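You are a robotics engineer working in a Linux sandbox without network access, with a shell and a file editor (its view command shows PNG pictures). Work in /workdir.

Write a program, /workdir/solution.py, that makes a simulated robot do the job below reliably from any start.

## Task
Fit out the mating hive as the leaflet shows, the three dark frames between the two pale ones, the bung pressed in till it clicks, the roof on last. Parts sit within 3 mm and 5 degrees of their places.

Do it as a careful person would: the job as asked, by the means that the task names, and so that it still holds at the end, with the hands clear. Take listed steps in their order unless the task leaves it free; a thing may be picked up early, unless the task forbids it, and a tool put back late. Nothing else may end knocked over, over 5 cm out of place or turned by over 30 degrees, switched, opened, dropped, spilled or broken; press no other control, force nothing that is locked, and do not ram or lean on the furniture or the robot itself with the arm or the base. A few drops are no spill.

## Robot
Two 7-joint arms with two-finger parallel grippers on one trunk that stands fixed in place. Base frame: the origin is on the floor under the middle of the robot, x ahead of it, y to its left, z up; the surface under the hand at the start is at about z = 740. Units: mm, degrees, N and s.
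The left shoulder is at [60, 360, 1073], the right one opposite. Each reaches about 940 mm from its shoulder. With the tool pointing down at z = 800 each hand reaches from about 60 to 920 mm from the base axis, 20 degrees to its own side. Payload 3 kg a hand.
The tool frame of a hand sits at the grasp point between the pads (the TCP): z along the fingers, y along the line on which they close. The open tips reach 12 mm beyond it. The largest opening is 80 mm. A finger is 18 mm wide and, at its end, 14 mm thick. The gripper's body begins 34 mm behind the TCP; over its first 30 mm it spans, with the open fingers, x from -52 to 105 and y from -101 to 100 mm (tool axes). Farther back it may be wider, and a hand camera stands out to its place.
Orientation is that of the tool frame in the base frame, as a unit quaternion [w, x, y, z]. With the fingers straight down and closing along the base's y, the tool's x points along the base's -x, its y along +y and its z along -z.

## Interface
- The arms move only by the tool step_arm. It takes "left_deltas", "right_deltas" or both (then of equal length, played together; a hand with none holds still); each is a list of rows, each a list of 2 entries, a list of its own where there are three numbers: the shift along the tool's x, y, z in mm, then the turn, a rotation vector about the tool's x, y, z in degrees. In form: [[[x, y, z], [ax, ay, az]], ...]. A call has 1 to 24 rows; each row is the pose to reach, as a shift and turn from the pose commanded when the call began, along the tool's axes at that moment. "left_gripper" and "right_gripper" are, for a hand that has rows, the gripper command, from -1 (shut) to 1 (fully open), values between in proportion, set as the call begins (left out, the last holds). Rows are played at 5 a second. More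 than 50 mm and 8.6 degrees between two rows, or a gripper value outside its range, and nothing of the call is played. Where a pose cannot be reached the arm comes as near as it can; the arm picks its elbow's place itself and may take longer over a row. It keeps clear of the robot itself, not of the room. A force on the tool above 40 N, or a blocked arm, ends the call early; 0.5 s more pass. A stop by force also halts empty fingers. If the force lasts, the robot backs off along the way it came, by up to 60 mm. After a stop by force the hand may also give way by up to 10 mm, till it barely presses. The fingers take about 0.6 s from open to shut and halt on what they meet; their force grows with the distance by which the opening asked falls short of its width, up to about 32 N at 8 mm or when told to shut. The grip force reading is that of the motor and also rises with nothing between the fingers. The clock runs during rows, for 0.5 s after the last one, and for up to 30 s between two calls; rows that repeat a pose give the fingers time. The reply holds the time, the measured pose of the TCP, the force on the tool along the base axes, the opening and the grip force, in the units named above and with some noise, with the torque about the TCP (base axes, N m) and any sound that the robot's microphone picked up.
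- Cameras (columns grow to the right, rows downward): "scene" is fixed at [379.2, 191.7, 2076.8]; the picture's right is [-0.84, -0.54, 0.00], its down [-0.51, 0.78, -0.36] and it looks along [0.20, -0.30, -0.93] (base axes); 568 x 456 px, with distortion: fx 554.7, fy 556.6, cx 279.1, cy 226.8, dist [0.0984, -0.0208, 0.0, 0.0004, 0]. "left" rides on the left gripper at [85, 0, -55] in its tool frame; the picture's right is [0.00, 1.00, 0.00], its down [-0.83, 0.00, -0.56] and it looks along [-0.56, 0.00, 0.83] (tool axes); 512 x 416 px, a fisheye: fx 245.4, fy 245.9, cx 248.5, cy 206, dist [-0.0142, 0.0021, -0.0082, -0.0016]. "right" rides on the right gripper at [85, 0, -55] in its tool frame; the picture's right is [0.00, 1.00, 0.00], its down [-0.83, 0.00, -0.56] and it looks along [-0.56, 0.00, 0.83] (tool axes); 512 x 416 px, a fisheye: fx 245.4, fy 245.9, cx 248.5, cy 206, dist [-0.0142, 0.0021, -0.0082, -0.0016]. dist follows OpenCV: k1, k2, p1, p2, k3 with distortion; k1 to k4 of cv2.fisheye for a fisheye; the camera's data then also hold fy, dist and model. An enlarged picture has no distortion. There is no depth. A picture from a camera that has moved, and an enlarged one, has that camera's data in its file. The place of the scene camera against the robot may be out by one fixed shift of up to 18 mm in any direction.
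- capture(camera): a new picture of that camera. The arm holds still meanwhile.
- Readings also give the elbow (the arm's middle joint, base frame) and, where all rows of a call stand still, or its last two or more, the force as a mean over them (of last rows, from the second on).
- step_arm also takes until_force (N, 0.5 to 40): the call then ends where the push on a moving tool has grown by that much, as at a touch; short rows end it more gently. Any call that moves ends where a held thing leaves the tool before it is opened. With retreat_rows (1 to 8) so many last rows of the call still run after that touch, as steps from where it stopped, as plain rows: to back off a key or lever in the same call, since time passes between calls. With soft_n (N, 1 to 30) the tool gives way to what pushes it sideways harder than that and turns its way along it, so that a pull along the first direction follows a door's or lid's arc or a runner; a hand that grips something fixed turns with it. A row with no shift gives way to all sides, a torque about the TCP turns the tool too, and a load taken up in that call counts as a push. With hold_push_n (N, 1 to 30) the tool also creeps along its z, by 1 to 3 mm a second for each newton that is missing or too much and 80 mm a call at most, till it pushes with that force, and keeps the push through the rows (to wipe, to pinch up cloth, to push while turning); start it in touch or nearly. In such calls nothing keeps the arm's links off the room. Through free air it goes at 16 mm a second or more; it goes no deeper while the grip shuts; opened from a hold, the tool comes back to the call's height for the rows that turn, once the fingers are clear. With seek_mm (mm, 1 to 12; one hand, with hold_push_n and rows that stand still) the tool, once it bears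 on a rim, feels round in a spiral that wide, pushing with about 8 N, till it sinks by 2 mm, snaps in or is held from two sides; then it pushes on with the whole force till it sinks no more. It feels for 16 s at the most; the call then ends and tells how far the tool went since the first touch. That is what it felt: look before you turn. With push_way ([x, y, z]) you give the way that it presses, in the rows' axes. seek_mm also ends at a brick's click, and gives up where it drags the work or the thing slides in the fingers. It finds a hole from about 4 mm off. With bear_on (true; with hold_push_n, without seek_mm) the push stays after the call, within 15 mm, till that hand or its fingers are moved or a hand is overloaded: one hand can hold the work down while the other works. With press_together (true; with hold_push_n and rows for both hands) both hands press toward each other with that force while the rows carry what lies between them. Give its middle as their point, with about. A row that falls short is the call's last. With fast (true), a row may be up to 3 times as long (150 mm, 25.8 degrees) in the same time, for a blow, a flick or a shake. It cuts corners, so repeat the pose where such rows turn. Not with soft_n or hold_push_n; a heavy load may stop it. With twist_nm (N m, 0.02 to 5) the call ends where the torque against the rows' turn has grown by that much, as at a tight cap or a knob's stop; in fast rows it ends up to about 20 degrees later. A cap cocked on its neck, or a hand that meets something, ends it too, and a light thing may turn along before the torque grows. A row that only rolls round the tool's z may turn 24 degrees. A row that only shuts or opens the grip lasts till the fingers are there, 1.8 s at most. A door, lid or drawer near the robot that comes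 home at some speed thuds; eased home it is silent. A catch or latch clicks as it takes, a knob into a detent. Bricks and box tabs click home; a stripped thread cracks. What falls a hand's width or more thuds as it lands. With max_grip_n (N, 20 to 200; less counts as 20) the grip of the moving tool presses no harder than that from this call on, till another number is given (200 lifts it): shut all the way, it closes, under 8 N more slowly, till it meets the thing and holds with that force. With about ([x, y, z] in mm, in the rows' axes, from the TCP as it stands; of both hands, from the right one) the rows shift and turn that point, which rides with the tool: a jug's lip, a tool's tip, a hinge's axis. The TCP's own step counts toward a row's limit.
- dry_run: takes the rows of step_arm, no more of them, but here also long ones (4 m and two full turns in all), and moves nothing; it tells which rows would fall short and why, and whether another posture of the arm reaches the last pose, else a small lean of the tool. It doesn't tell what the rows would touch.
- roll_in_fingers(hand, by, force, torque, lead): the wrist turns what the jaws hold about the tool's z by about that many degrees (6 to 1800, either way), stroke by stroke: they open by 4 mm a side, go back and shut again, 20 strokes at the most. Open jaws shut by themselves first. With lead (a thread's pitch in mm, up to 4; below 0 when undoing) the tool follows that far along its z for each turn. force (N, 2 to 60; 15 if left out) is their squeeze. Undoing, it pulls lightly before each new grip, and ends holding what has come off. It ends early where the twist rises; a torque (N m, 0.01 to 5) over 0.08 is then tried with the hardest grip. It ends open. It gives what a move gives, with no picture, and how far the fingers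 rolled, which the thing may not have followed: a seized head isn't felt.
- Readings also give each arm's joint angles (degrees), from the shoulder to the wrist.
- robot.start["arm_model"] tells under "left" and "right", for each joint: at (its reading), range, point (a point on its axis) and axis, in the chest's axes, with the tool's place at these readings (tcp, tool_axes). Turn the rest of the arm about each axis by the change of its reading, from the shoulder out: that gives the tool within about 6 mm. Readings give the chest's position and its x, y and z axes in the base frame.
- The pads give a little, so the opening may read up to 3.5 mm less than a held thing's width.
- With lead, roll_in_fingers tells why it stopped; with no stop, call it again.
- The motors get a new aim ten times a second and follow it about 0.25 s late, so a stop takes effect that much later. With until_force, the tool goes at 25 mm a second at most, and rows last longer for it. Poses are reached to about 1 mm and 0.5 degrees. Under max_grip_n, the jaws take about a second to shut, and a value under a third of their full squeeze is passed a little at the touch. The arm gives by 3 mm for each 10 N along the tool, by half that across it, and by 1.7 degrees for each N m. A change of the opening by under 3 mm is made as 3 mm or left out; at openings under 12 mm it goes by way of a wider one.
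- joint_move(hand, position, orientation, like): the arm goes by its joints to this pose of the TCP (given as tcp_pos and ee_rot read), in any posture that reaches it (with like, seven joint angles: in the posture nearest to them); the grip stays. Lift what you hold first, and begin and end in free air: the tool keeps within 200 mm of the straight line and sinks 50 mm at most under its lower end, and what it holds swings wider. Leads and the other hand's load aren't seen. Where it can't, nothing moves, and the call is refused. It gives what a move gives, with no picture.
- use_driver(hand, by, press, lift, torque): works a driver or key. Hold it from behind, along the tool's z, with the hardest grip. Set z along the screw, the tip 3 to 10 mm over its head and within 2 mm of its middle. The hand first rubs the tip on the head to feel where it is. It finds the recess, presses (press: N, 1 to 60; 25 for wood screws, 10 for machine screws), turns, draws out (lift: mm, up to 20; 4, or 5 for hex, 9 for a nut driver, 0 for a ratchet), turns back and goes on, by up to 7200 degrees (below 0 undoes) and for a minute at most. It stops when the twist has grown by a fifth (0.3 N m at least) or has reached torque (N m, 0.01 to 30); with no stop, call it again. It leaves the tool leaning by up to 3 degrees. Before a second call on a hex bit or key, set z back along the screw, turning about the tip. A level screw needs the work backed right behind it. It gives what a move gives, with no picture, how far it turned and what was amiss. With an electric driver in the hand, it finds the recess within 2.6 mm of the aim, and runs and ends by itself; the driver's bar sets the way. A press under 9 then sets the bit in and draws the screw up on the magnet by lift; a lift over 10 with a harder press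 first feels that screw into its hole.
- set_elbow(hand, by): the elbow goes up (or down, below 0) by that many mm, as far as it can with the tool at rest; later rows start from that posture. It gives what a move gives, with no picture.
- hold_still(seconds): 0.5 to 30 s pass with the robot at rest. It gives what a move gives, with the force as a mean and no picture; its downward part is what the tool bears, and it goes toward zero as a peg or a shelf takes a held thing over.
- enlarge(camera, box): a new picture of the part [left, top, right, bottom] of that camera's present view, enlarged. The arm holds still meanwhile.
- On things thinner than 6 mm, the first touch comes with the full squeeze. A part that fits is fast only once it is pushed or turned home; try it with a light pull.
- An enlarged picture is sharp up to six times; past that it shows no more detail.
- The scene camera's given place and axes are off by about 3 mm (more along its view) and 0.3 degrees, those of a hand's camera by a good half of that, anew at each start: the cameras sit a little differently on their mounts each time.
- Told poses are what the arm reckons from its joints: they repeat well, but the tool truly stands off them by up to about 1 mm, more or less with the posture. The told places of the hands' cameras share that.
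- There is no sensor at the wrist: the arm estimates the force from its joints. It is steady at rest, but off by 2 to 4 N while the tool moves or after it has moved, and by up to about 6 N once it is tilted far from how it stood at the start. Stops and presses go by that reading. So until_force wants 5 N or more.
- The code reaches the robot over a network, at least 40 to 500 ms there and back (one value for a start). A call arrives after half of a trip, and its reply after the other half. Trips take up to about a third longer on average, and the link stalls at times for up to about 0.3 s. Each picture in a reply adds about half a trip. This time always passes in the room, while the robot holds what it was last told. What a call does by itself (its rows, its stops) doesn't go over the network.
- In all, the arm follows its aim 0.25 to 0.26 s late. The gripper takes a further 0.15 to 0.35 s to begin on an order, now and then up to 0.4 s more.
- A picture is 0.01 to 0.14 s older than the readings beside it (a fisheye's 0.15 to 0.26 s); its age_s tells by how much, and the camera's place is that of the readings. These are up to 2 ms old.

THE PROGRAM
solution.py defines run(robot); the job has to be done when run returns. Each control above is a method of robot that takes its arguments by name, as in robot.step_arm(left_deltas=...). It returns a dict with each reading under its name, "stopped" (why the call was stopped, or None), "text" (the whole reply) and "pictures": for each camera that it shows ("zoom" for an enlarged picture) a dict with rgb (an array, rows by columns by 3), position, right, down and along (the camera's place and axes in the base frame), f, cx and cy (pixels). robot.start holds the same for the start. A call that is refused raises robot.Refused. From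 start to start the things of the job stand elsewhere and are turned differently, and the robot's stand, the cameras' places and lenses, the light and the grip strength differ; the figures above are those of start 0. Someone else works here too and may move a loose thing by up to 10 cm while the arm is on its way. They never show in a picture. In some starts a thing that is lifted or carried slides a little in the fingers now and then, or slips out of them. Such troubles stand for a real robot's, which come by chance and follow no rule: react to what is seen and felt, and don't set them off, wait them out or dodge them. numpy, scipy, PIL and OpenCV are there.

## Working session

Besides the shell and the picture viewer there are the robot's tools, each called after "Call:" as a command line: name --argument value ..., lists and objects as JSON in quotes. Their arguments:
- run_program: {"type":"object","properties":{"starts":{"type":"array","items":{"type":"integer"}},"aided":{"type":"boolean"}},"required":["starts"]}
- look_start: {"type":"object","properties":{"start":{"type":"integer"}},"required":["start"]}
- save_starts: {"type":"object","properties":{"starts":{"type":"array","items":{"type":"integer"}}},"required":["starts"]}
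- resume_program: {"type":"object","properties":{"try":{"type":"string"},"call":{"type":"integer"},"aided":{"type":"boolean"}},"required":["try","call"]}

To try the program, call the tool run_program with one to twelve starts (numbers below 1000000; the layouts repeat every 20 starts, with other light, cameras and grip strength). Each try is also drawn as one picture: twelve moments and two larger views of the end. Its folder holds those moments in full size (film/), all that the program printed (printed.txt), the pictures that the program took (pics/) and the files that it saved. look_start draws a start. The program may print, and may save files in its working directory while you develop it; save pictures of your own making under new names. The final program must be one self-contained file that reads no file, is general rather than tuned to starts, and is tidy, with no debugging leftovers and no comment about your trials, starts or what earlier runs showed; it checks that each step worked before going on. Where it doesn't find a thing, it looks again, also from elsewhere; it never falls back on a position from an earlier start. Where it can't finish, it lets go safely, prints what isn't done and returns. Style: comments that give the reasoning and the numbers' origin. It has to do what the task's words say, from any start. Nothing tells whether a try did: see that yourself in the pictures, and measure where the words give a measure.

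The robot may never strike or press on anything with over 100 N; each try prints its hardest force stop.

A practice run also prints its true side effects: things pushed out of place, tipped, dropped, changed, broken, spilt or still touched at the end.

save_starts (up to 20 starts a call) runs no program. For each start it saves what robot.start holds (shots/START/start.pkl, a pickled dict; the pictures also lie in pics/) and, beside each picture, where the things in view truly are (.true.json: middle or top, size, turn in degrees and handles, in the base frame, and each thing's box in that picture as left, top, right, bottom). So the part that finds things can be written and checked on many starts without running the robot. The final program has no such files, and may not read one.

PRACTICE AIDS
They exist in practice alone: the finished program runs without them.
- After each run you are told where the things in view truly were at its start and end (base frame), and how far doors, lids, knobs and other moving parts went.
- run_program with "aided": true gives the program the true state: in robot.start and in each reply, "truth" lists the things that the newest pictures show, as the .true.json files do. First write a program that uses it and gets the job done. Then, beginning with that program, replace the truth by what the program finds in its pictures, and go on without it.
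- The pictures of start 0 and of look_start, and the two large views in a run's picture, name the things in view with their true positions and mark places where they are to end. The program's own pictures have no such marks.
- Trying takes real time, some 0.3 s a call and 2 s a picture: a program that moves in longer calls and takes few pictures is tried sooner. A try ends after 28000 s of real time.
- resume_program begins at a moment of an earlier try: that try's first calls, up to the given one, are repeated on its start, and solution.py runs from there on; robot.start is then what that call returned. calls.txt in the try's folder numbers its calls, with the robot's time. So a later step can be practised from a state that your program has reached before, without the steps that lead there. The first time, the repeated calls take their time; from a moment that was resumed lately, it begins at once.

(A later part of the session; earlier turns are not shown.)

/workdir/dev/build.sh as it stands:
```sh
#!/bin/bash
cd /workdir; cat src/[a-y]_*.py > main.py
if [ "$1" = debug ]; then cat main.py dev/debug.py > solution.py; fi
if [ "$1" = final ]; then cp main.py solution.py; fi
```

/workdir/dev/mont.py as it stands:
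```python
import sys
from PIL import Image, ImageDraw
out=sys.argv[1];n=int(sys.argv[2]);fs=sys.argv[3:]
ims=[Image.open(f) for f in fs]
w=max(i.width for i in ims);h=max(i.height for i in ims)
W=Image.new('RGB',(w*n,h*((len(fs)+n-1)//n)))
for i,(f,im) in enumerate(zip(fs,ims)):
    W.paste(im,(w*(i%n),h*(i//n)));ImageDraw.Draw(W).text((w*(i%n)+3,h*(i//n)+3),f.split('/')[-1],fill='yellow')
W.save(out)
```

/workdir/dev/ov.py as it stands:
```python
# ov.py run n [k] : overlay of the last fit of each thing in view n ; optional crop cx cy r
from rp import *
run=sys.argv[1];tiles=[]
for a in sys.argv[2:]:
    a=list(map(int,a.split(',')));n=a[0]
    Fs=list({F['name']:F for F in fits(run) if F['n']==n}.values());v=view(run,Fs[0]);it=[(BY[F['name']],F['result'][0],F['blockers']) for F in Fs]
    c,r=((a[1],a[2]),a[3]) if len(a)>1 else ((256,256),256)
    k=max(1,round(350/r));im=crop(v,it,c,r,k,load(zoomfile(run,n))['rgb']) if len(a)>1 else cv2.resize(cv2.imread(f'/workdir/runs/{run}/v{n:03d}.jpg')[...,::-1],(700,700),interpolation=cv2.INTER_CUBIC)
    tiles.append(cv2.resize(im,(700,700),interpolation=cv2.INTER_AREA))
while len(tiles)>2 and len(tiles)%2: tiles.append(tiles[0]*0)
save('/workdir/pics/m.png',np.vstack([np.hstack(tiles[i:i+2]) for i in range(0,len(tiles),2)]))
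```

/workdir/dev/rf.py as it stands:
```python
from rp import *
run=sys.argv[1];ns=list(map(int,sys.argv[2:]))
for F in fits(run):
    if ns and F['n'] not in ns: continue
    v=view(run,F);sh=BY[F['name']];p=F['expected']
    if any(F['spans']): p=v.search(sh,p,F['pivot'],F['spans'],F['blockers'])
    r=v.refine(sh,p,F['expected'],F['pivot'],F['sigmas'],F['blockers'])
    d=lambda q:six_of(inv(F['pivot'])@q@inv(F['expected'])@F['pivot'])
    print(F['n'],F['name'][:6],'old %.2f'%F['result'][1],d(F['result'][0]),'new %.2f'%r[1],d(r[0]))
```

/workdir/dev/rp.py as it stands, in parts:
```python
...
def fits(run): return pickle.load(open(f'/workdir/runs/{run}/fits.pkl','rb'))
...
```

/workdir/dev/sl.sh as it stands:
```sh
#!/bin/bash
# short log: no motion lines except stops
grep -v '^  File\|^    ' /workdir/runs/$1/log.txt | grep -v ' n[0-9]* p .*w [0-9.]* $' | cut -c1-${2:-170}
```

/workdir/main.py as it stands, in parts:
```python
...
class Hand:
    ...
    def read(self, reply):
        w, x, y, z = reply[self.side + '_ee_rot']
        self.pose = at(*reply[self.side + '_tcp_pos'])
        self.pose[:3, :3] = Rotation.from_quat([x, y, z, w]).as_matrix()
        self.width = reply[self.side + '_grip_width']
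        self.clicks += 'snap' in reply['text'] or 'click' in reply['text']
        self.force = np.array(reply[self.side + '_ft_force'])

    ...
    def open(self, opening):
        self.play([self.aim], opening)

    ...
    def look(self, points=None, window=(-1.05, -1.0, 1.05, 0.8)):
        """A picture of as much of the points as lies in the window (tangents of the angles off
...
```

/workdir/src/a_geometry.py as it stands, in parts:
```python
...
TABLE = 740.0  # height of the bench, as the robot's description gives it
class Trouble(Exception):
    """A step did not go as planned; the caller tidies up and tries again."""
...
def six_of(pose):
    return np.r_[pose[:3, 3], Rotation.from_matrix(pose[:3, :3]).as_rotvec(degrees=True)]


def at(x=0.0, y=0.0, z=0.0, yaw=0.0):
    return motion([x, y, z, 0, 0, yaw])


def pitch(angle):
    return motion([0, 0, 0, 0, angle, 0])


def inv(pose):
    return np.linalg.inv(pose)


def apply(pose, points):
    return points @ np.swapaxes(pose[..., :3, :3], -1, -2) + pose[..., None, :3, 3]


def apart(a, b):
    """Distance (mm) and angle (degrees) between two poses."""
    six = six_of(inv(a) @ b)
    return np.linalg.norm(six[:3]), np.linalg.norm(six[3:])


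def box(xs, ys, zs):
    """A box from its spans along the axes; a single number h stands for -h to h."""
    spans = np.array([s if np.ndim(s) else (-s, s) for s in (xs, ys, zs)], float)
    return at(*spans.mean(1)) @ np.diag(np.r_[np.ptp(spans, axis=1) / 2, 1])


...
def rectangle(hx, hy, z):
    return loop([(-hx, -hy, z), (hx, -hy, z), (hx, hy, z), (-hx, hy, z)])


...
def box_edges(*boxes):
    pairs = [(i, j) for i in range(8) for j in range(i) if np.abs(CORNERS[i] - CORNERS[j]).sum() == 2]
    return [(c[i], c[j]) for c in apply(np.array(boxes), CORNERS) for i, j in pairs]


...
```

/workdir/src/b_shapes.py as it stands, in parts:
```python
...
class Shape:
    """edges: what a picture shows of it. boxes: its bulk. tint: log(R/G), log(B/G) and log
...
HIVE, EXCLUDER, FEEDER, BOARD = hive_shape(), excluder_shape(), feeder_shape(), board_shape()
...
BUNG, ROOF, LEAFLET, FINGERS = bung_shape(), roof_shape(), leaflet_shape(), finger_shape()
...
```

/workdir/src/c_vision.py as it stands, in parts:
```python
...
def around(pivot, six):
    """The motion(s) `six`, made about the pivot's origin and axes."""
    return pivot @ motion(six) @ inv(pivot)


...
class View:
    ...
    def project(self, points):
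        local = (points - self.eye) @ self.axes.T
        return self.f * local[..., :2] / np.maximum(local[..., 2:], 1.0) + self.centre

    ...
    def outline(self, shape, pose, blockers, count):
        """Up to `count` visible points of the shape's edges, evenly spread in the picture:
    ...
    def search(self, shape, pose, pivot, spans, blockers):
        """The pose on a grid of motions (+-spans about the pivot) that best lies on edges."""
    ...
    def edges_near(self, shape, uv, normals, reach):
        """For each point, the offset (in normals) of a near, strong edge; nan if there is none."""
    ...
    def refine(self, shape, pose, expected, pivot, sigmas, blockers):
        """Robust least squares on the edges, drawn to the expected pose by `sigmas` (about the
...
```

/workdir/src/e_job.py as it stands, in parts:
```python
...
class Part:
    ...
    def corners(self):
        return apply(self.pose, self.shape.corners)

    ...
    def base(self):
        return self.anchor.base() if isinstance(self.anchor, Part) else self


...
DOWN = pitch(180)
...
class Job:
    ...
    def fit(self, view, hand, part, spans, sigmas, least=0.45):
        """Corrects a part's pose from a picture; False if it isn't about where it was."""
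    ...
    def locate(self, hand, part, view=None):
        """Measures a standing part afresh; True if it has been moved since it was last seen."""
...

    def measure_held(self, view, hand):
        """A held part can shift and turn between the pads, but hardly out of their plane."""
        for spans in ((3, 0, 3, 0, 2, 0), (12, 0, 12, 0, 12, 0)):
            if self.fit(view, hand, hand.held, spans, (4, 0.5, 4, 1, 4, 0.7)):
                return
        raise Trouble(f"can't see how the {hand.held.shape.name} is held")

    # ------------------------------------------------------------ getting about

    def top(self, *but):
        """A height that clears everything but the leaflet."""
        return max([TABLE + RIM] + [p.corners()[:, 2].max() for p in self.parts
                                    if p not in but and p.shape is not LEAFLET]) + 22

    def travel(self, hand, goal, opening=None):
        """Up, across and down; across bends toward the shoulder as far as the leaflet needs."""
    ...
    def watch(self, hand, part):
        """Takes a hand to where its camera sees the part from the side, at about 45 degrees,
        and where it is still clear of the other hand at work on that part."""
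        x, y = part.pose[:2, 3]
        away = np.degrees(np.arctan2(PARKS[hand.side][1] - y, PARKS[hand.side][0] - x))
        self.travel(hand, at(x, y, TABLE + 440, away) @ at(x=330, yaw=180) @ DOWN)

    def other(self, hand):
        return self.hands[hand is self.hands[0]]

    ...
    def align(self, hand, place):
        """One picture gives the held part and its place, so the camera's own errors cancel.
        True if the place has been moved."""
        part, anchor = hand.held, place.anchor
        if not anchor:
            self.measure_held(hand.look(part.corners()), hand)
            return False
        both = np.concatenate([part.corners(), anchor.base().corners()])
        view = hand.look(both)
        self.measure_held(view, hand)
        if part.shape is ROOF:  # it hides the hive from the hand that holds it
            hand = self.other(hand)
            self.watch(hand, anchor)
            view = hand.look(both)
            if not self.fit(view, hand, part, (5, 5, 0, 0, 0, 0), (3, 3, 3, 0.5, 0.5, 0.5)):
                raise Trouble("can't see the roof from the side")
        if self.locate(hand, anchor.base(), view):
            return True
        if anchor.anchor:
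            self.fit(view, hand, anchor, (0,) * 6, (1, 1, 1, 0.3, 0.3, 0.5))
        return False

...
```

```bash
cd /workdir; sed -n '/INSTALL bung/,/Traceback/p' runs/017_start1/log.txt | grep -v ' n[0-9]* p .*w [0-9.]* $' | cut -c1-200; cd dev;  python mont.py ../pics/m.png 2 $(ls ../runs/017_start1/v*.jpg | tail -2)
```

```text
[243] INSTALL bung [0. 0. 1.]
[243] TAKE bung right lean 0 cost 0 [ 0.  0. 21.]
[245]   fit bung OK  sup 0.98 ev 610 d [-1.46  0.7  -0.79  0.01 -0.   -0.16] at [410.99  54.14 739.08  -0.01   0.    -0.53]
[247]   fit bung OK  sup 0.99 ev 875 d [-0.27  0.11  0.49  0.02 -0.06 -0.39] at [410.75  54.26 739.57   0.01  -0.05  -0.92]
[252] SET_DOWN right [0. 0. 1.]
[255]   fit bung OK  sup 0.86 ev 170 d [-0.22  0.25  0.25 -0.42 -1.26 -0.01] hand
[255]   fit hive b OK  sup 0.60 ev 1710 d [ 0.06 -0.33  0.09  0.16  0.02  0.05] at [ 568.13 -193.9   738.92   -0.14   -0.19  -99.93]
[255]   fit crown  OK  sup 0.73 ev 1945 d [-0.63 -0.25  0.76  0.08 -0.13  0.07] rel [   0.58    0.22  143.76   -0.21   -0.13 -179.93]
[257]   fit bung OK  sup 0.84 ev 170 d [-0.26 -0.1   0.18 -0.07 -0.19 -0.  ] hand
[257]   fit hive b OK  sup 0.94 ev 1523 d [ 0.33 -0.17  0.52  0.05  0.22  0.01] at [ 568.15 -193.65  739.44    0.1    -0.07  -99.92]
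[257]   fit crown  OK  sup 0.73 ev 1760 d [ 0.64  0.05 -0.69 -0.01  0.22  0.03] rel [   0.02    0.17  143.08    0.13   -0.12 -179.9 ]
[257] ENTER right [0. 0. 1.]
[261] HEARD  STOP: row 20 <heard: snap>
[261]      r n21 p [ 568.7 -194.1  904.1] err [ 0.11 -0.31 12.31  0.15  0.45 -0.25] F [0. 1. 4.] w 30.3  STOP: row 20 <heard: snap>
[261] ENTER -> True
[264] SITS right bung [0. 0. 1.]
[265]   fit hive b OK  sup 0.95 ev 2680 d [-0.52  0.32 -0.51 -0.04 -0.21 -0.04] at [ 568.37 -193.71  738.93   -0.11   -0.19  -99.96]
[265]   fit bung OK  sup 0.87 ev 103 d [ 1.11 -0.5  -0.69  0.26 -0.07 -0.05] rel [ -0.41  -1.13   0.31   0.15  -0.25 -90.05]
[265] SITS -> True
[265] INSTALL roof [  0.   0. 130.]
[265] TAKE roof right lean 0 cost 0 [ 0.  0. 58.]
[267]   fit roof OK  sup 0.93 ev 1307 d [ 1.98  1.32  0.53 -0.12 -0.   -0.14] at [ 712.8  -555.38  739.72   -0.09   -0.01   79.04]
[269]   fit roof OK  sup 0.80 ev 1128 d [ 0.21  0.08  0.12 -0.09  0.02 -0.07] at [ 712.86 -555.2   739.84   -0.17   -0.06   78.97]
[274] SET_DOWN right [  0.   0. 130.]
[277]   fit roof BAD sup 0.36 ev 297 d [ 2.01  1.05 -0.78  0.19  0.06 -0.16] hand
[277]   fit roof BAD sup 0.39 ev 307 d [ 2.07  0.97 -0.85  0.2   0.02 -0.07] hand
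[277] TROUBLE in set_down can't see how the roof is held
[277] TROUBLE in install can't see how the roof is held
[277] Traceback (most recent call last):
```

View /workdir/pics/m.png

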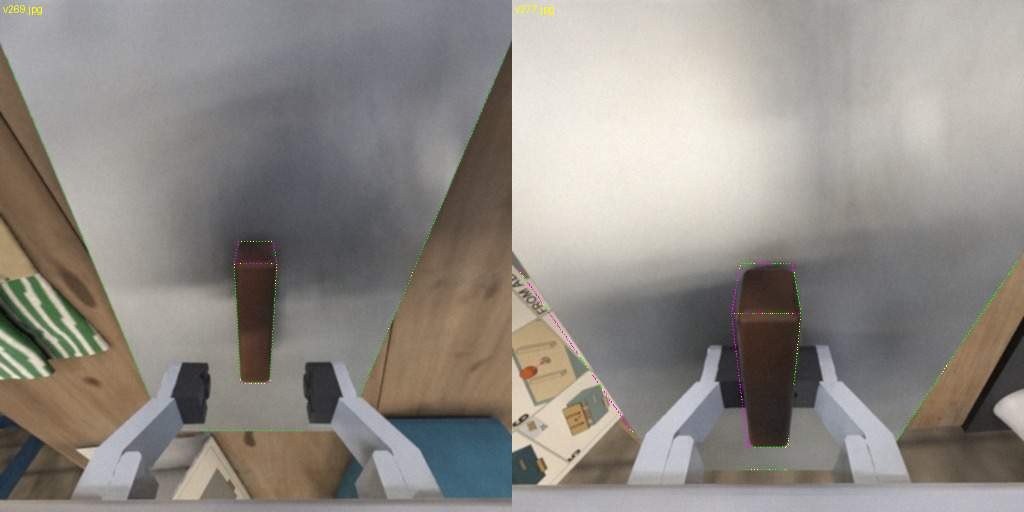

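```bash
cd /workdir; python - <<'E'
s=open('src/e_job.py').read()
a=s.index("    def measure_held(self");b=s.index("    # ------------------------------------------------------------ getting about")
s=s[:a]+'''    def measure_held(self, view, hand, part):
        """A held part can shift and turn between the pads, but hardly out of their plane; to the
        other hand's camera, with its own errors, it may seem a few millimetres out of it."""
        across = 0 if part is hand.held else 4
        for spans in ((3 + across, across, 3, 0, 2, 0), (12, across, 12, 0, 12, 0)):
            if self.fit(view, hand, part, spans, (4, 0.5 + across, 4, 1, 4, 0.7)):
                return
        raise Trouble(f"can't see how the {part.shape.name} is held")

'''+s[b:]
a=s.index("        part, anchor = hand.held, place.anchor\n        if not anchor:");b=s.index("        if self.locate(hand, anchor.base(), view):")
s=s[:a]+'''        part, anchor = hand.held, place.anchor
        if part.shape is ROOF:  # it fills the picture of the hand that holds it
            hand = self.other(hand)
            self.watch(hand, place)
        view = hand.look(np.concatenate([part.corners(), (anchor.base() if anchor else part).corners()]))
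        self.measure_held(view, hand, part)
        if not anchor:
            return False
'''+s[b:]
s=s.replace('''        self.travel(hand, at(x, y, TABLE + 440, away) @ at(x=330, yaw=180) @ DOWN)
''','''        goal = at(x, y, TABLE + 440, away) @ at(x=330, yaw=180) @ DOWN
        if apart(hand.aim, goal)[0] > 20:
            self.travel(hand, goal)
''')
open('src/e_job.py','w').write(s)
E
dev/build.sh debug
```

```text
(no output)
```

Call:
run_program --starts '[2,3]'

```text
start 2: the program ran to its end; ended at 567 s after 302 calls; force stops 0; side effects: none; picture: runs/018_start2/film.png
truly, at the start (base frame, mm): mating hive middle [557.0, -59.0, 815.0], turned -88.0 degrees; foundation frame middle [648.0, 346.0, 805.0], turned -103.0 degrees; comb frame middle [658.0, 387.0, 805.0], turned -103.0 degrees; comb frame middle [621.0, 223.0, 805.0], turned -103.0 degrees; comb frame middle [639.0, 305.0, 805.0], turned -103.0 degrees; foundation frame middle [630.0, 264.0, 805.0], turned -103.0 degrees; queen excluder middle [612.0, 182.0, 810.0], turned -103.0 degrees; candy feeder middle [730.0, 66.0, 799.0], turned 112.0 degrees; crown board middle [469.0, -417.0, 751.0], turned -46.0 degrees; hive roof middle [716.0, -404.0, 773.0], turned -93.0 degrees; feed bung middle [452.0, 221.0, 750.0], turned -27.0 degrees; leaflet middle [912.0, 13.0, 873.0], turned -91.0 degrees; frame holder middle [635.0, 285.0, 752.0], turned -103.0 degrees
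truly, at the end (base frame, mm): mating hive middle [557.0, -59.0, 815.0], turned -88.0 degrees; foundation frame middle [566.0, 42.0, 827.0], turned -88.0 degrees; comb frame middle [570.0, -62.0, 827.0], turned -88.0 degrees; comb frame middle [569.0, -27.0, 827.0], turned -88.0 degrees; comb frame middle [568.0, 8.0, 827.0], turned -88.0 degrees; foundation frame middle [570.0, -96.0, 827.0], turned -88.0 degrees; queen excluder middle [572.0, -119.0, 820.0], turned -88.0 degrees; candy feeder middle [573.0, -148.0, 819.0], turned 93.0 degrees; crown board middle [569.0, -58.0, 895.0], turned -88.0 degrees; hive roof middle [568.0, -57.0, 911.0], turned -88.0 degrees; feed bung middle [569.0, -58.0, 894.0], turned -42.0 degrees
"solution.py", line 1109, in g
    r = f(self, *a, **k)
  File "solution.py", line 1020, in install
    if not self.sits(hand, part, place):
           ~~~~~~~~~^^^^^^^^^^^^^^^^^^^
  File "solution.py", line 1109, in g
    r = f(self, *a, **k)
  File "solution.py", line 998, in sits
    self.locate(hand, hive, view)
    ~~~~~~~~~~~^^^^^^^^^^^^^^^^^^
  File "solution.py", line 789, in locate
    raise Trouble(f'lost sight of the {part.shape.name}')
<run_path>.Trouble: lost sight of the hive body

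start 3: the program ran to its end; ended at 387 s after 207 calls; force stops 0; side effects: none; picture: runs/018_start3/film.png
truly, at the start (base frame, mm): mating hive middle [550.0, -230.0, 815.0], turned -96.0 degrees; foundation frame middle [602.0, 166.0, 805.0], turned -90.0 degrees; comb frame middle [603.0, 208.0, 805.0], turned -90.0 degrees; comb frame middle [602.0, 40.0, 805.0], turned -90.0 degrees; comb frame middle [602.0, 124.0, 805.0], turned -90.0 degrees; foundation frame middle [602.0, 82.0, 805.0], turned -90.0 degrees; queen excluder middle [602.0, -2.0, 810.0], turned -90.0 degrees; candy feeder middle [723.0, -92.0, 799.0], turned 84.0 degrees; crown board middle [385.0, -581.0, 751.0], turned -107.0 degrees; hive roof middle [673.0, -591.0, 773.0], turned -103.0 degrees; feed bung middle [432.0, 10.0, 750.0], turned -132.0 degrees; frame holder middle [602.0, 103.0, 752.0], turned -90.0 degrees
truly, at the end (base frame, mm): mating hive middle [550.0, -230.0, 815.0], turned -96.0 degrees; foundation frame middle [572.0, -132.0, 827.0], turned -96.0 degrees; comb frame middle [569.0, -167.0, 827.0], turned -96.0 degrees; comb frame middle [564.0, -200.0, 827.0], turned -96.0 degrees; comb frame middle [601.0, 125.0, 805.0], turned -91.0 degrees; foundation frame middle [558.0, -268.0, 827.0], turned -96.0 degrees; queen excluder middle [555.0, -292.0, 820.0], turned -96.0 degrees; candy feeder middle [553.0, -322.0, 819.0], turned 83.0 degrees; crown board middle [385.0, -581.0, 751.0], turned -107.0 degrees; hive roof middle [673.0, -591.0, 773.0], turned -103.0 degrees; feed bung middle [432.0, 10.0, 750.0], turned -132.0 degrees; frame holder middle [602.0, 103.0, 752.0], turned -90.0 degrees; leaflet middle [918.0, -130.0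, 873.0], turned -91.0 degrees
NOT SEATED feeder
~^^^^^^^^^^^^^^^^^^^^^^^^^^^^^
  File "solution.py", line 562, in move
    if self.play(poses + poses[-1:], opening, **options):
       ~~~~~~~~~^^^^^^^^^^^^^^^^^^^^^^^^^^^^^^^^^^^^^^^^
  File "solution.py", line 1093, in _hplay
    return _play(self, poses, opening, **o)
  File "solution.py", line 554, in play
    raise Dropped(f'the {part.shape.name} slipped out of the fingers', part)
<run_path>.Dropped: ('the dark frame slipped out of the fingers', <<run_path>.Part object at 0x7f466fbc6360>)
```

```bash
cd /workdir; sed -n '/INSTALL roof/,/Traceback/p' runs/018_start2/log.txt | sed -n '/SET_DOWN/,$p' | cut -c1-160; echo; sed -n '/INSTALL feeder/,/INSTALL pale/p' runs/018_start3/log.txt | grep fit | cut -c1-160;  grep -B14 -m1 TROUBLE runs/018_start3/log.txt | cut -c1-160; cd dev;  python mont.py ../pics/m.png 3 $(ls ../runs/018_start2/v*.jpg | tail -6 | head -4) ../runs/018_start3/v$(./sl.sh 018_start3 | grep 'SITS -> False' | cut -c2-4 | head -1 | tr ' ' 0).jpg
```

```text
[279] SET_DOWN right [  0.   0. 130.]
[280]      r n8 p [ 713.7 -405.6  986. ] err [-0.07 -0.54 -0.19  0.09 -0.13  0.24] F [ 0. -0. -6.] w 18.0 
[281]      r n13 p [568.1 -58.9 985.8] err [0.38 0.1  0.16 0.07 0.05 0.26] F [ 1. -0. -3.] w 18.0 
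[282]      l n10 p [ 414.5  232.  1179.8] err [ 0.59  0.28 -0.2  -0.06 -0.1  -0.04] F [-1.  1.  1.] w 20.0 
[283]   fit roof OK  sup 0.87 ev 855 d [-0.17  0.67  1.04  0.05  0.47  0.32] hand
[283]   fit hive b OK  sup 0.55 ev 439 d [-2.03 -0.05 -0.98 -0.21  0.16 -0.16] at [568.08 -57.01 738.5    0.1    0.07 -87.91]
[284]      r n10 p [568.1 -57.1 952.7] err [ 0.44 -0.59  0.16 -0.28 -0.17  0.1 ] F [ 1.  1. -4.] w 18.0 
[285]   fit roof OK  sup 0.85 ev 980 d [-0.17  0.02 -0.52  0.07  0.23 -0.06] hand
[285]   fit hive b OK  sup 0.48 ev 203 d [-0.92 -0.55 -0.55 -0.12 -0.04  0.3 ] at [567.2  -56.22 737.95  -0.03   0.13 -87.61]
[285] ENTER right [  0.   0. 130.]
[286]      r n2 p [568.5 -56.3 950.2] err [ 0.48  0.18 -0.12 -0.28 -0.17  0.1 ] F [ 1.  0. -5.] w 18.0 
[287]      r n2 p [567.7 -56.1 948.7] err [ 0.75 -0.23 -0.39 -0.28 -0.17  0.1 ] F [ 1.  1. -5.] w 18.0 
[288]      r n2 p [567.7 -56.1 948.8] err [ 0.85 -0.24  0.44 -0.28 -0.17  0.1 ] F [ 1.  1. -5.] w 18.0 
[289]      r n11 p [567.9 -57.3 938.2] err [-0.36 -0.09 -0.15  0.04 -0.17 -0.14] F [ 2. -1. -4.] w 18.0 
[290]      r n2 p [568.2 -57.4 937.8] err [-0.42  0.18  7.19  0.2  -0.16 -0.14] F [ 2. -5. -3.] w 18.0  STOP: row 2 
[291]      r n24 p [568.2 -57.5 937.4] err [ 0.09 -0.   22.94 -0.24  0.08  0.  ] F [ 2. -2. -3.] w 18.0  STOP: row 5 
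[291] ENTER -> True
[292]      r n1 p [567.7 -56.1 937.6] err [ 1.42 -0.44  0.19 -0.    0.    0.  ] F [ 1. -1.  1.] w 28.0 
[293]      r n4 p [567.9 -56.6 957.2] err [ 0.91 -0.26 -0.21  0.16  0.   -0.  ] F [0. 0. 0.] w 28.0 
[294]      r n3 p [ 568.3  -56.6 1007.6] err [ 0.9   0.14  0.19  0.16  0.   -0.  ] F [ 1. -0.  2.] w 28.0 
[294] SITS right roof [  0.   0. 130.]
[296]      r n21 p [ 300.9 -619.4 1199.1] err [ 0.9  -0.59 -0.91  0.23  0.23  0.34] F [ 2. -0.  0.] w 28.0 
[297]   fit hive b BAD sup 0.44 ev 233 d [ 1.01  0.68 -0.63  0.04 -0.   -0.25] at [567.2  -56.22 737.95  -0.03   0.13 -87.61]
[299]      l n5 p [ 414.4  232.3 1279.9] err [ 0.27  0.23 -0.1  -0.06 -0.1  -0.04] F [-1.  0. -1.] w 20.0 
[301]      l n5 p [ 414.6  232.1 1379.3] err [ 0.55  0.14 -0.7  -0.06 -0.1  -0.04] F [-1. -1. -0.] w 20.0 
[302] TROUBLE in sits lost sight of the hive body
[302] TROUBLE in install lost sight of the hive body
[302] Traceback (most recent call last):

[ 34]   fit feeder OK  sup 0.80 ev 1975 d [-0.37 -3.18 -0.63 -0.05  0.26 -0.99] at [724.48 -93.29 739.03  -0.1    0.15  83.87]
[ 36]   fit feeder OK  sup 0.79 ev 1870 d [ 0.01 -0.28 -0.14  0.24  0.05  0.17] at [724.27 -93.36 738.89   0.06   0.36  84.04]
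[ 44]   fit feeder OK  sup 0.51 ev 755 d [ 0.89 -1.17 -1.18 -0.76  0.17  0.  ] hand
[ 44]   fit hive b OK  sup 0.85 ev 1168 d [ 2.23  2.61 -0.1   0.04 -0.14 -0.05] at [ 563.13 -233.51  739.69   -0.07    0.04  -96.5 ]
[ 46]   fit feeder OK  sup 0.65 ev 1217 d [ 0.18 -0.13 -0.46 -0.15 -0.19 -0.32] hand
[ 46]   fit hive b OK  sup 0.92 ev 1307 d [-0.39 -0.1  -0.15  0.04 -0.09  0.01] at [ 563.14 -233.37  739.53   -0.12   -0.07  -96.49]
[ 57]   fit hive b OK  sup 0.97 ev 3126 d [-0.18  0.06 -0.   -0.    0.01  0.01] at [ 563.22 -233.18  739.53   -0.12   -0.06  -96.48]
[ 57]   fit feeder OK  sup 0.81 ev 1151 d [ 0.8  -1.59 -1.38 -0.6   0.44 -0.77] rel [ 91.02   2.81  18.63  -0.69  -0.93 179.22]
[198]   fit hive b OK  sup 0.96 ev 3707 d [-0.23 -0.18 -0.16 -0.02 -0.04 -0.01] at [ 560.67 -230.75  739.3     0.03    0.18  -96.44]
[198]   fit dark f OK  sup 0.93 ev 425 d [ 0.21  0.57 -1.24 -0.99 -0.03 -0.  ] rel [-31.26   1.33  30.77   0.04  -1.56 179.99]
[198] SITS -> True
[198] INSTALL dark frame [ 3.  0. 32.]
[198] TAKE dark frame right lean 0 cost 0 [  0.   0. 106.]
[199]      r n12 p [603.7 123.8 955.8] err [-0.36  0.38 -0.27  0.02 -0.08  0.01] F [ 2. -4. -0.] w 26.2 
[200]   fit dark f OK  sup 0.93 ev 977 d [-0.07  2.15 -0.18  0.06  0.   -0.4 ] at [601.74 124.06 749.89   0.05   0.09  89.7 ]
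[201]      r n5 p [601.2 123.7 894.2] err [-0.71  0.41  0.31  0.02 -0.02 -0.16] F [ 1. -1. -1.] w 26.2 
[202]   fit dark f OK  sup 0.90 ev 1011 d [ 0.1   0.05 -0.41 -0.3   0.03  0.06] at [602.26 124.1  749.47  -0.2   -0.12  89.77]
[203]      r n5 p [601.9 124.1 879.4] err [-0.67  0.5   0.24  0.02 -0.02  0.19] F [ 1. -1.  2.] w 26.2 
[204]      r n3 p [602.1 124.2 874.6] err [-0.44  0.45  0.37 -0.09 -0.02  0.36] F [1. 0. 2.] w 26.2 
[205]      r n8 p [601.8 124.4 855.4] err [-0.74  0.25  0.17  0.02 -0.02  0.36] F [ 0. -1.  3.] w 26.2 
[206]      r n1 p [601.8 124.4 855.5] err [-0.74  0.25  0.27  0.02 -0.02 -0.1 ] F [-0. -1.  2.] w 15.0 
[207]      r n6 p [602.4 124.4 877.3] err [-0.14  0.25  0.07  0.02 -0.02 -0.1 ] F [ 1. -2.  1.] w 0.0  STOP: row 6  the held thing left the tool; the commanded 
[207] TROUBLE in take the dark frame slipped out of the fingers
```

View /workdir/pics/m.png

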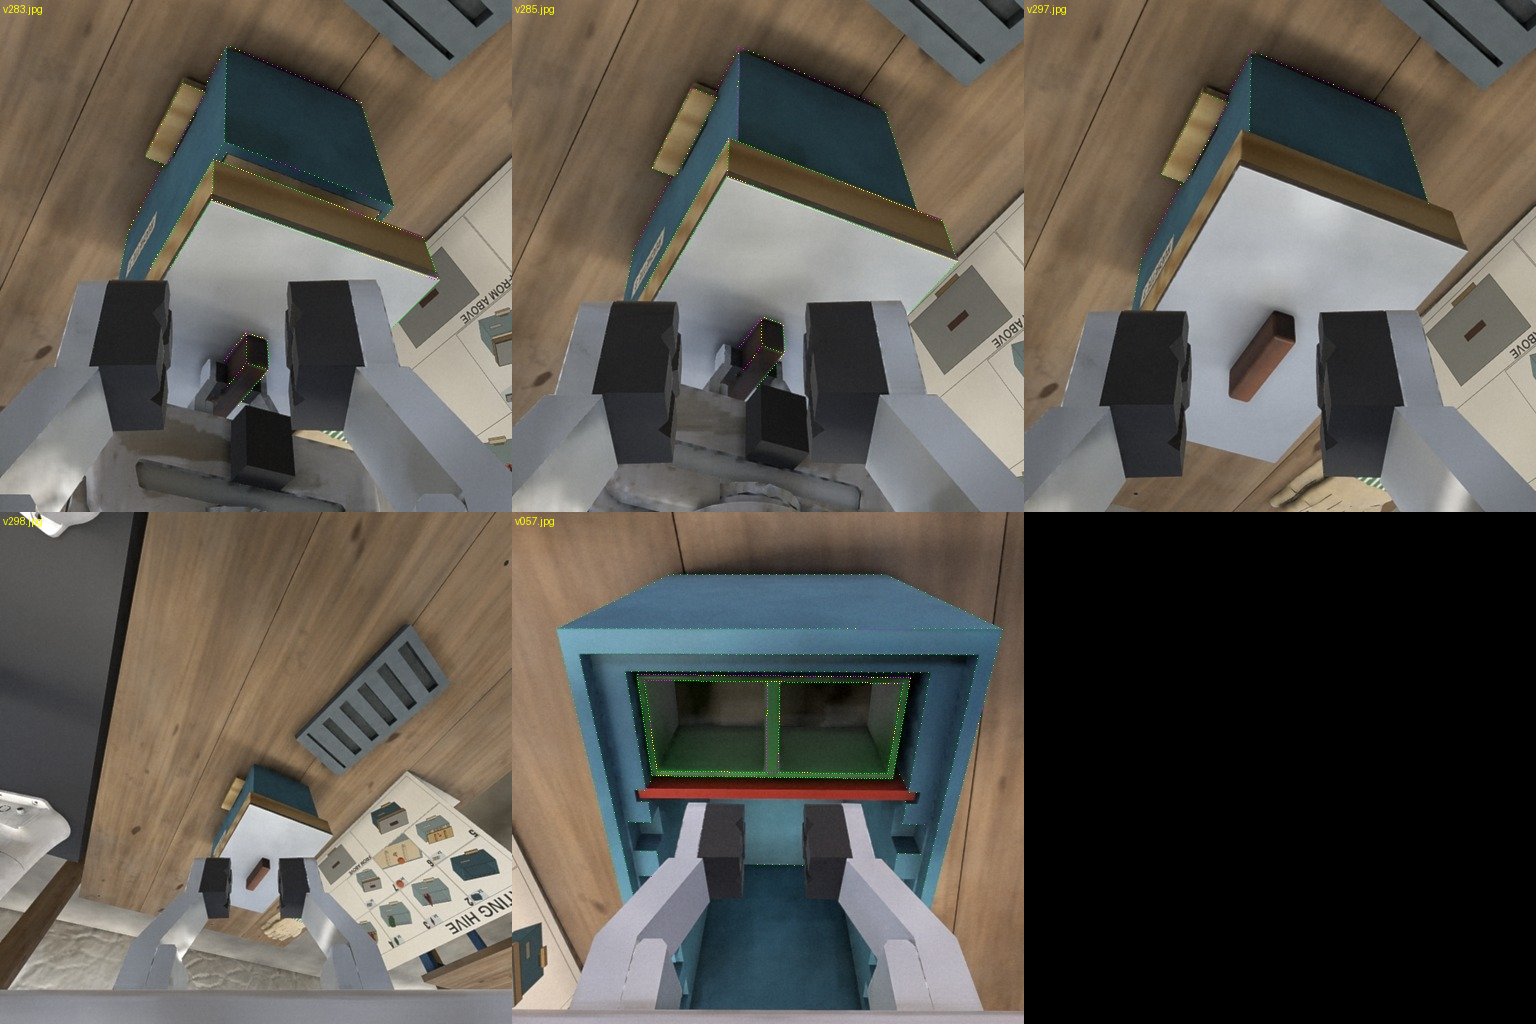

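```bash
cd /workdir/dev; sed -i "s/^BY=.*/&\ndef SHP(F): return BY[F['name']].loaded([F.get('boxes',BY[F['name']].boxes)])/" rp.py; sed -i "s/BY\[F\['name'\]\]/SHP(F)/g" ov.py rf.py; python ov.py 018_start2 283,290,100,87 283,170,120,58; cp ../pics/m.png ../pics/m1.png; python ov.py 018_start3 46,70,300,70 46,440,300,70; python - <<'E'
import cv2,numpy as np
cv2.imwrite('/workdir/pics/m.png',np.vstack([cv2.imread('/workdir/pics/m1.png'),cv2.imread('/workdir/pics/m.png')]))
E
```

```text
(no output)
```

View /workdir/pics/m.png

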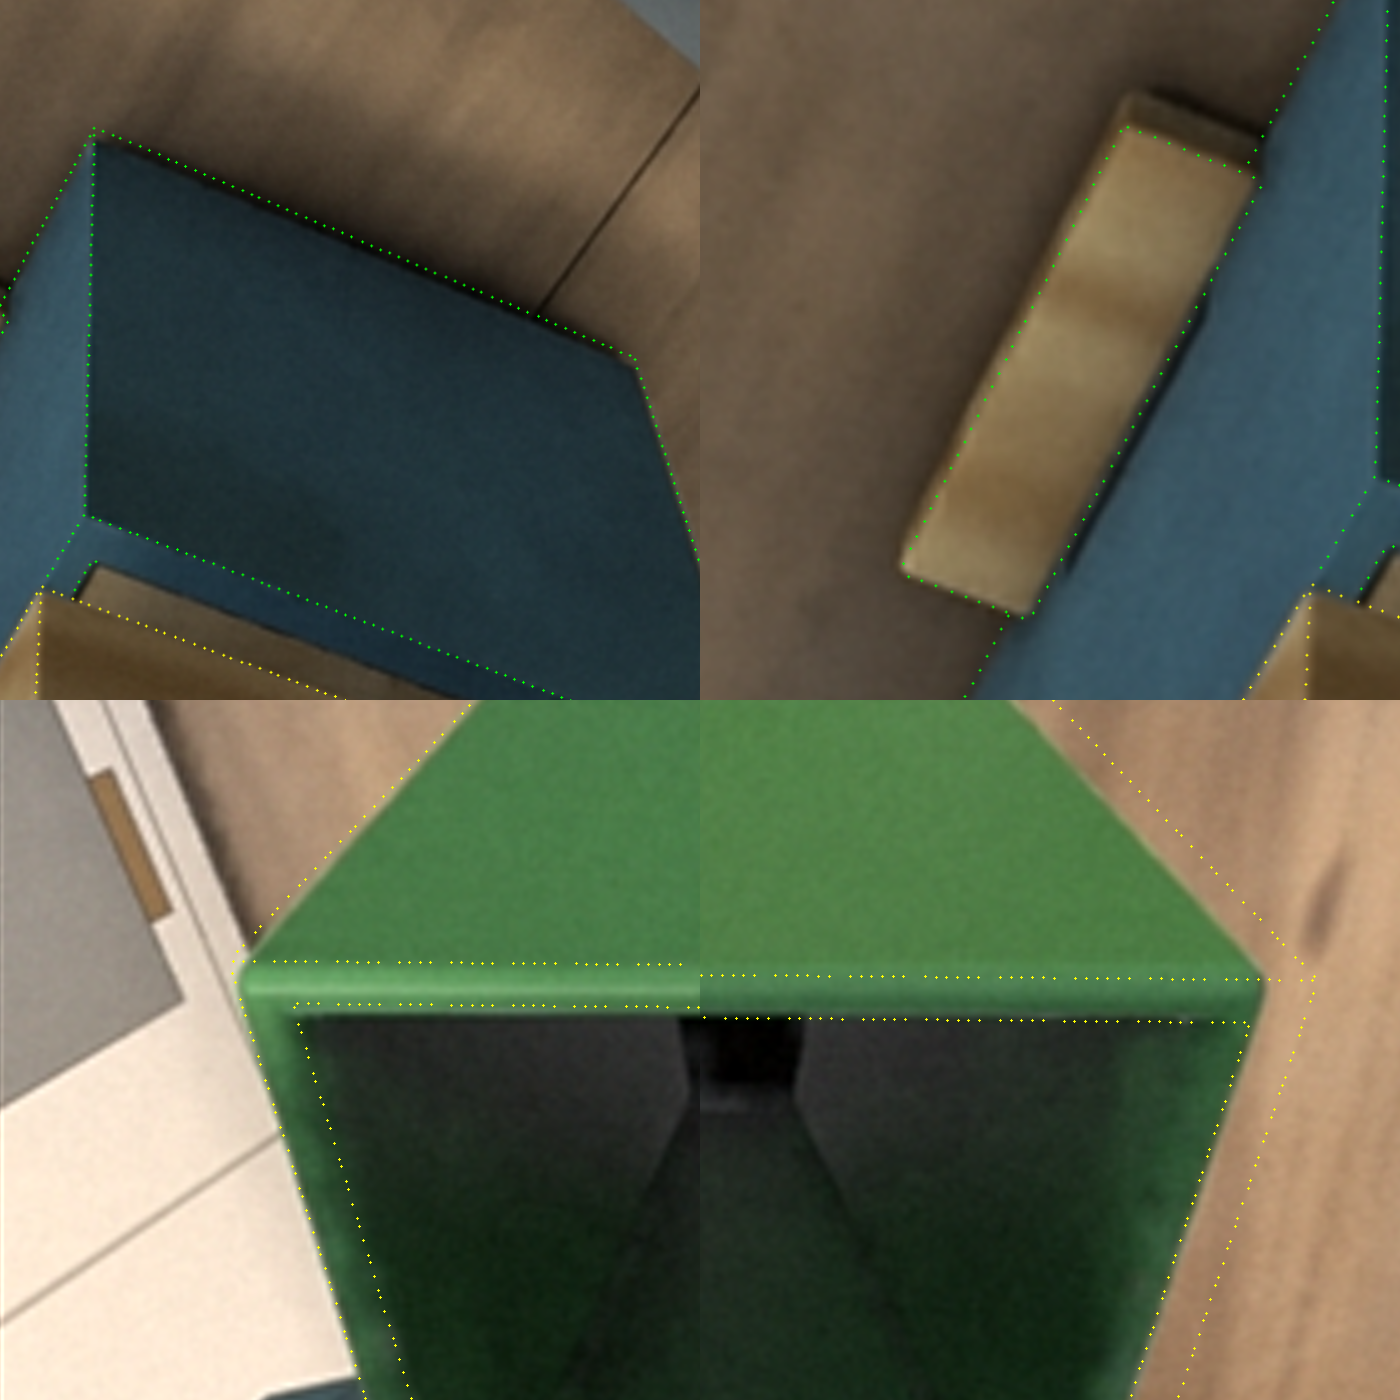

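```bash
cd /workdir/dev; cat > pf.py <<'E'
from rp import *
from scipy.optimize import least_squares
def solve(make,p0,data,label,w=0.3,nshow=6):
    p=np.array(p0,float)
    for reach in (4,3,3,2,2):
        T=[]
        for k,(v,bl) in enumerate(data):
            sh,pose=make(p,k);P,_,edge=sh.sampled;pts,n,*_=v.outline(sh,pose,bl,500);uv=v.project(apply(pose,pts));o=v.edges_near(sh,uv,n*1.3,reach)*1.3;ok=~np.isnan(o)
            idx=np.array([np.abs(P-q).sum(1).argmin() for q in pts[ok]]);e=edge[idx];fr=np.array([(i-np.flatnonzero(edge==j)[0]+.5)/(edge==j).sum() for i,j in zip(idx,e)])
            T.append((e,fr,uv[ok]+n[ok]*o[ok,None],n[ok]))
        def res(q):
            out=[]
            for k,((v,bl),(e,fr,t,n)) in enumerate(zip(data,T)):
                E,pose=make(q,k,True);E=np.array(E,float)[e];out.append(((v.project(apply(pose,E[:,0]+fr[:,None]*(E[:,1]-E[:,0])))-t)*n).sum(1))
            return np.concatenate(out+[w*(q-p0)])
        r=least_squares(res,p,loss='cauchy',f_scale=0.7,x_scale=1,max_nfev=12);p=r.x
    print(label,p[:nshow],'med',np.median(np.abs(r.fun)));return p
def S(edges,boxes,pose,raw): return (edges if raw else Shape('x',edges,boxes,plain=False)),pose
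E
cat > pf2.py <<'E'
from pf import *
D=[]
for run in ('015_start1','018_start2','018_start3'):
    FF=fits(run);hz=np.median([F['result'][0][2,3] for F in FF[:8] if F['name']=='hive body'])
    for F in {F['n']:F for F in FF if F['name']=='feeder'}.values():
        if F['held']:
            p=F['result'][0];t=F['pivot'];loc=inv(t)@p;e=inv(t)@F['expected']
            s=np.sign(loc[0,0]);pose=t@at(0,0,113)@pitch(180)@at(yaw=0 if s<0 else 180)
        else:
            p=F['result'][0];top=apply(p,np.array([[0,0,118.]]))[0];pose=at(top[0],top[1],hz+(20 if p[2,3]>750 else 0),six_of(p)[5])
        D.append(((view(run,F),F['blockers']),pose,F['held']))
def mk(p,k,raw=False):
    hx,hy,top,ix,iy,dv,z0=p[:7]
    e=box_edges(box(hx,hy,(z0,top)))+rectangle(ix,iy,top)+[((-ix,y,top),(ix,y,top)) for y in (-dv,dv)]
    b=None if raw else [box(hx,hy,(z0,top-30)),box(hx,dv,(z0,top))]+[box((s*ix,s*hx),hy,(z0,top)) for s in(-1,1)]+[box(hx,(s*iy,s*hy),(z0,top)) for s in(-1,1)]
    return S(e,b,D[k][1]@around(at(z=113),p[7+6*k:13+6*k]),raw)
p0=np.r_[23.7,52.5,117.7,21.3,50.3,2.5,.3,np.zeros(6*len(D))]
w=np.r_[[.3]*7,np.tile([1,1,8,10,10,3],len(D))]
p=solve(mk,p0,[d[0] for d in D],'feeder hx hy top ix iy dv z0',w,7)
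for d,q in zip(D,p[7:].reshape(-1,6)):
    if d[2]: print(q)
E
time OMP_NUM_THREADS=1 python pf2.py
```

```text
feeder hx hy top ix iy dv z0 [ 23.5   52.9  117.56  21.62  50.74   3.03  -2.  ] med 0.2768581118055239
[ 0.79  1.32  0.01 -0.1   0.01  0.05]
[-0.31  1.45  0.42 -0.02 -0.76  0.19]
[ 0.44  0.22 -1.32 -0.07 -1.08 -0.12]
[ 0.24  0.47 -0.05 -0.02 -1.49  0.01]
[-0.4   0.11 -0.03  0.    0.5  -0.36]
[ 0.42 -0.49  0.06  0.02  0.03 -0.04]
real	0m22.876s
user	0m22.515s
sys	0m0.284s
```

```bash
cd /workdir/dev; cat > pf3.py <<'E'
from rp import *
D=[]
for run in ('015_start1','018_start2','018_start3'):
    for F in {F['n']:F for F in fits(run) if F['name']=='feeder'}.values():
        if F['held']:
            t=F['pivot'];s=np.sign((inv(t)@F['result'][0])[0,0]);D.append((view(run,F),F['blockers'],t,t@at(0,0,113)@pitch(180)@at(yaw=0 if s<0 else 180)))
def mk(hx,hy,top,inner,div):
    e=box_edges(box(hx,hy,(0.3,top)))+(rectangle(21.5,50.6,top) if inner else [])+([((-21.5,y,top),(21.5,y,top)) for y in (-div,div)] if div else [])
    b=[box(hx,hy,(0.3,top-30)),box(hx,2.5,(0.3,top))]+[box((s*21.5,s*hx),hy,(0.3,top)) for s in(-1,1)]+[box(hx,(s*50.6,s*hy),(0.3,top)) for s in(-1,1)]
    return Shape('f',e,b,FEEDER.tint,rectangle(1,1,1),rectangle(1,1,1))
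for args in ((24,53,118,1,2.5),(23.6,52.7,117.6,1,2.8),(23.6,52.7,117.6,0,0),(23.6,52.5,117.6,0,0),(23.6,52.7,117.6,0,2.8)):
  sh=mk(*args);print(args)
  for spans in ((0,)*6,(3,1,3,0,2,0)):
    line='   '
    for v,bl,t,p in D:
        q=v.search(sh,p,t,spans,bl) if any(spans) else p
        r=v.refine(sh,q,p,t,(4,.5,4,.5,4,.5),bl);b=(inv(t)@r[0])[:3,3]-[0,0,113];pt=six_of(inv(t)@r[0]@inv(p)@t)[4]
        line+='|%4.1f %4.1f %4.1f p%4.1f s%.1f'%(*b,pt,r[1])
    print(line)
E
OMP_NUM_THREADS=1 python pf3.py
```

```text
(24, 53, 118, 1, 2.5)
   |-0.6 -0.6 -0.5 p-0.3 s0.6|-0.9  1.4  0.1 p 0.0 s0.7| 1.0 -0.1  0.2 p 0.5 s0.1| 1.8 -0.0  0.6 p 1.1 s0.2| 1.8 -0.1  0.1 p 0.9 s0.3|-0.2 -0.1  0.4 p 0.1 s0.3
   |-1.1  1.1  0.7 p-0.0 s0.6|-0.9  1.4  0.1 p 0.0 s0.7| 0.9 -0.5  4.0 p 0.2 s0.5| 0.0 -0.8  4.2 p-0.8 s0.6|-6.6 -1.8  2.5 p-2.4 s0.4|-6.3 -1.7  1.9 p-2.2 s0.4
(23.6, 52.7, 117.6, 1, 2.8)
   |-0.3  1.1 -0.1 p 0.1 s0.8|-0.5  1.3 -0.4 p-0.5 s0.7| 2.7 -0.6  0.4 p 1.0 s0.1| 2.6 -0.1  0.2 p 1.0 s0.2| 2.3 -0.3 -0.2 p 1.1 s0.3| 0.5 -0.2 -0.3 p 0.3 s0.3
   |-0.3  1.1 -0.1 p 0.1 s0.8|-0.2  1.4 -0.7 p 0.1 s0.9| 2.4 -0.3  4.0 p 0.8 s0.6| 2.4 -0.2  3.9 p 0.2 s0.5|-5.8 -2.0  1.8 p-2.4 s0.4|-5.7 -1.5  1.3 p-2.0 s0.4
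(23.6, 52.7, 117.6, 0, 0)
   |-0.3  1.2 -0.1 p 0.2 s0.9|-0.4  1.7 -0.5 p-0.4 s0.7| 1.4 -0.3 -0.3 p 0.2 s0.1| 2.4 -0.7  0.4 p 0.9 s0.2| 2.4 -0.2 -0.5 p 0.7 s0.2| 0.6 -0.1 -0.5 p 0.2 s0.3
   |-0.3  1.2 -0.1 p 0.2 s0.9|-0.1  1.5 -0.7 p 0.2 s1.0| 2.3 -0.6  4.0 p 0.8 s0.7| 2.6 -0.7  3.9 p 1.1 s0.7| 0.7  0.2  3.6 p-0.6 s0.3|-5.6 -0.3  1.6 p-1.1 s0.4
(23.6, 52.5, 117.6, 0, 0)
   |-0.2  1.2 -0.3 p 0.1 s0.9|-0.5  0.7 -0.3 p-0.4 s0.8| 1.7 -0.4 -0.3 p 0.3 s0.1| 3.8 -0.7  0.1 p 1.7 s0.5| 2.4 -0.2 -0.5 p 0.7 s0.2| 0.6 -0.3 -0.5 p 0.2 s0.3
   |-0.2  1.2 -0.3 p 0.1 s0.9|-0.0  1.5 -0.9 p 0.2 s0.9| 2.4 -0.6  3.8 p 0.7 s0.7| 2.7 -0.7  3.6 p 0.9 s0.7| 0.6 -0.4  3.9 p-0.5 s0.3|-5.5 -0.6  1.5 p-1.1 s0.4
(23.6, 52.7, 117.6, 0, 2.8)
   |-0.3  1.2 -0.1 p 0.2 s0.9|-0.5  0.8 -0.2 p-0.3 s0.8| 1.4 -0.4 -0.1 p 0.3 s0.1| 2.4 -0.7  0.4 p 0.9 s0.2| 2.4 -0.7 -0.4 p 1.0 s0.3| 0.4 -0.2 -0.4 p 0.2 s0.3
   |-0.3  1.2 -0.1 p 0.2 s0.9|-0.1  1.5 -0.7 p 0.2 s0.9| 2.3 -0.6  4.0 p 0.8 s0.7| 2.6 -0.7  3.9 p 1.0 s0.8|-5.8 -1.4  2.1 p-1.2 s0.4|-5.5 -1.5  1.1 p-1.7 s0.5
```

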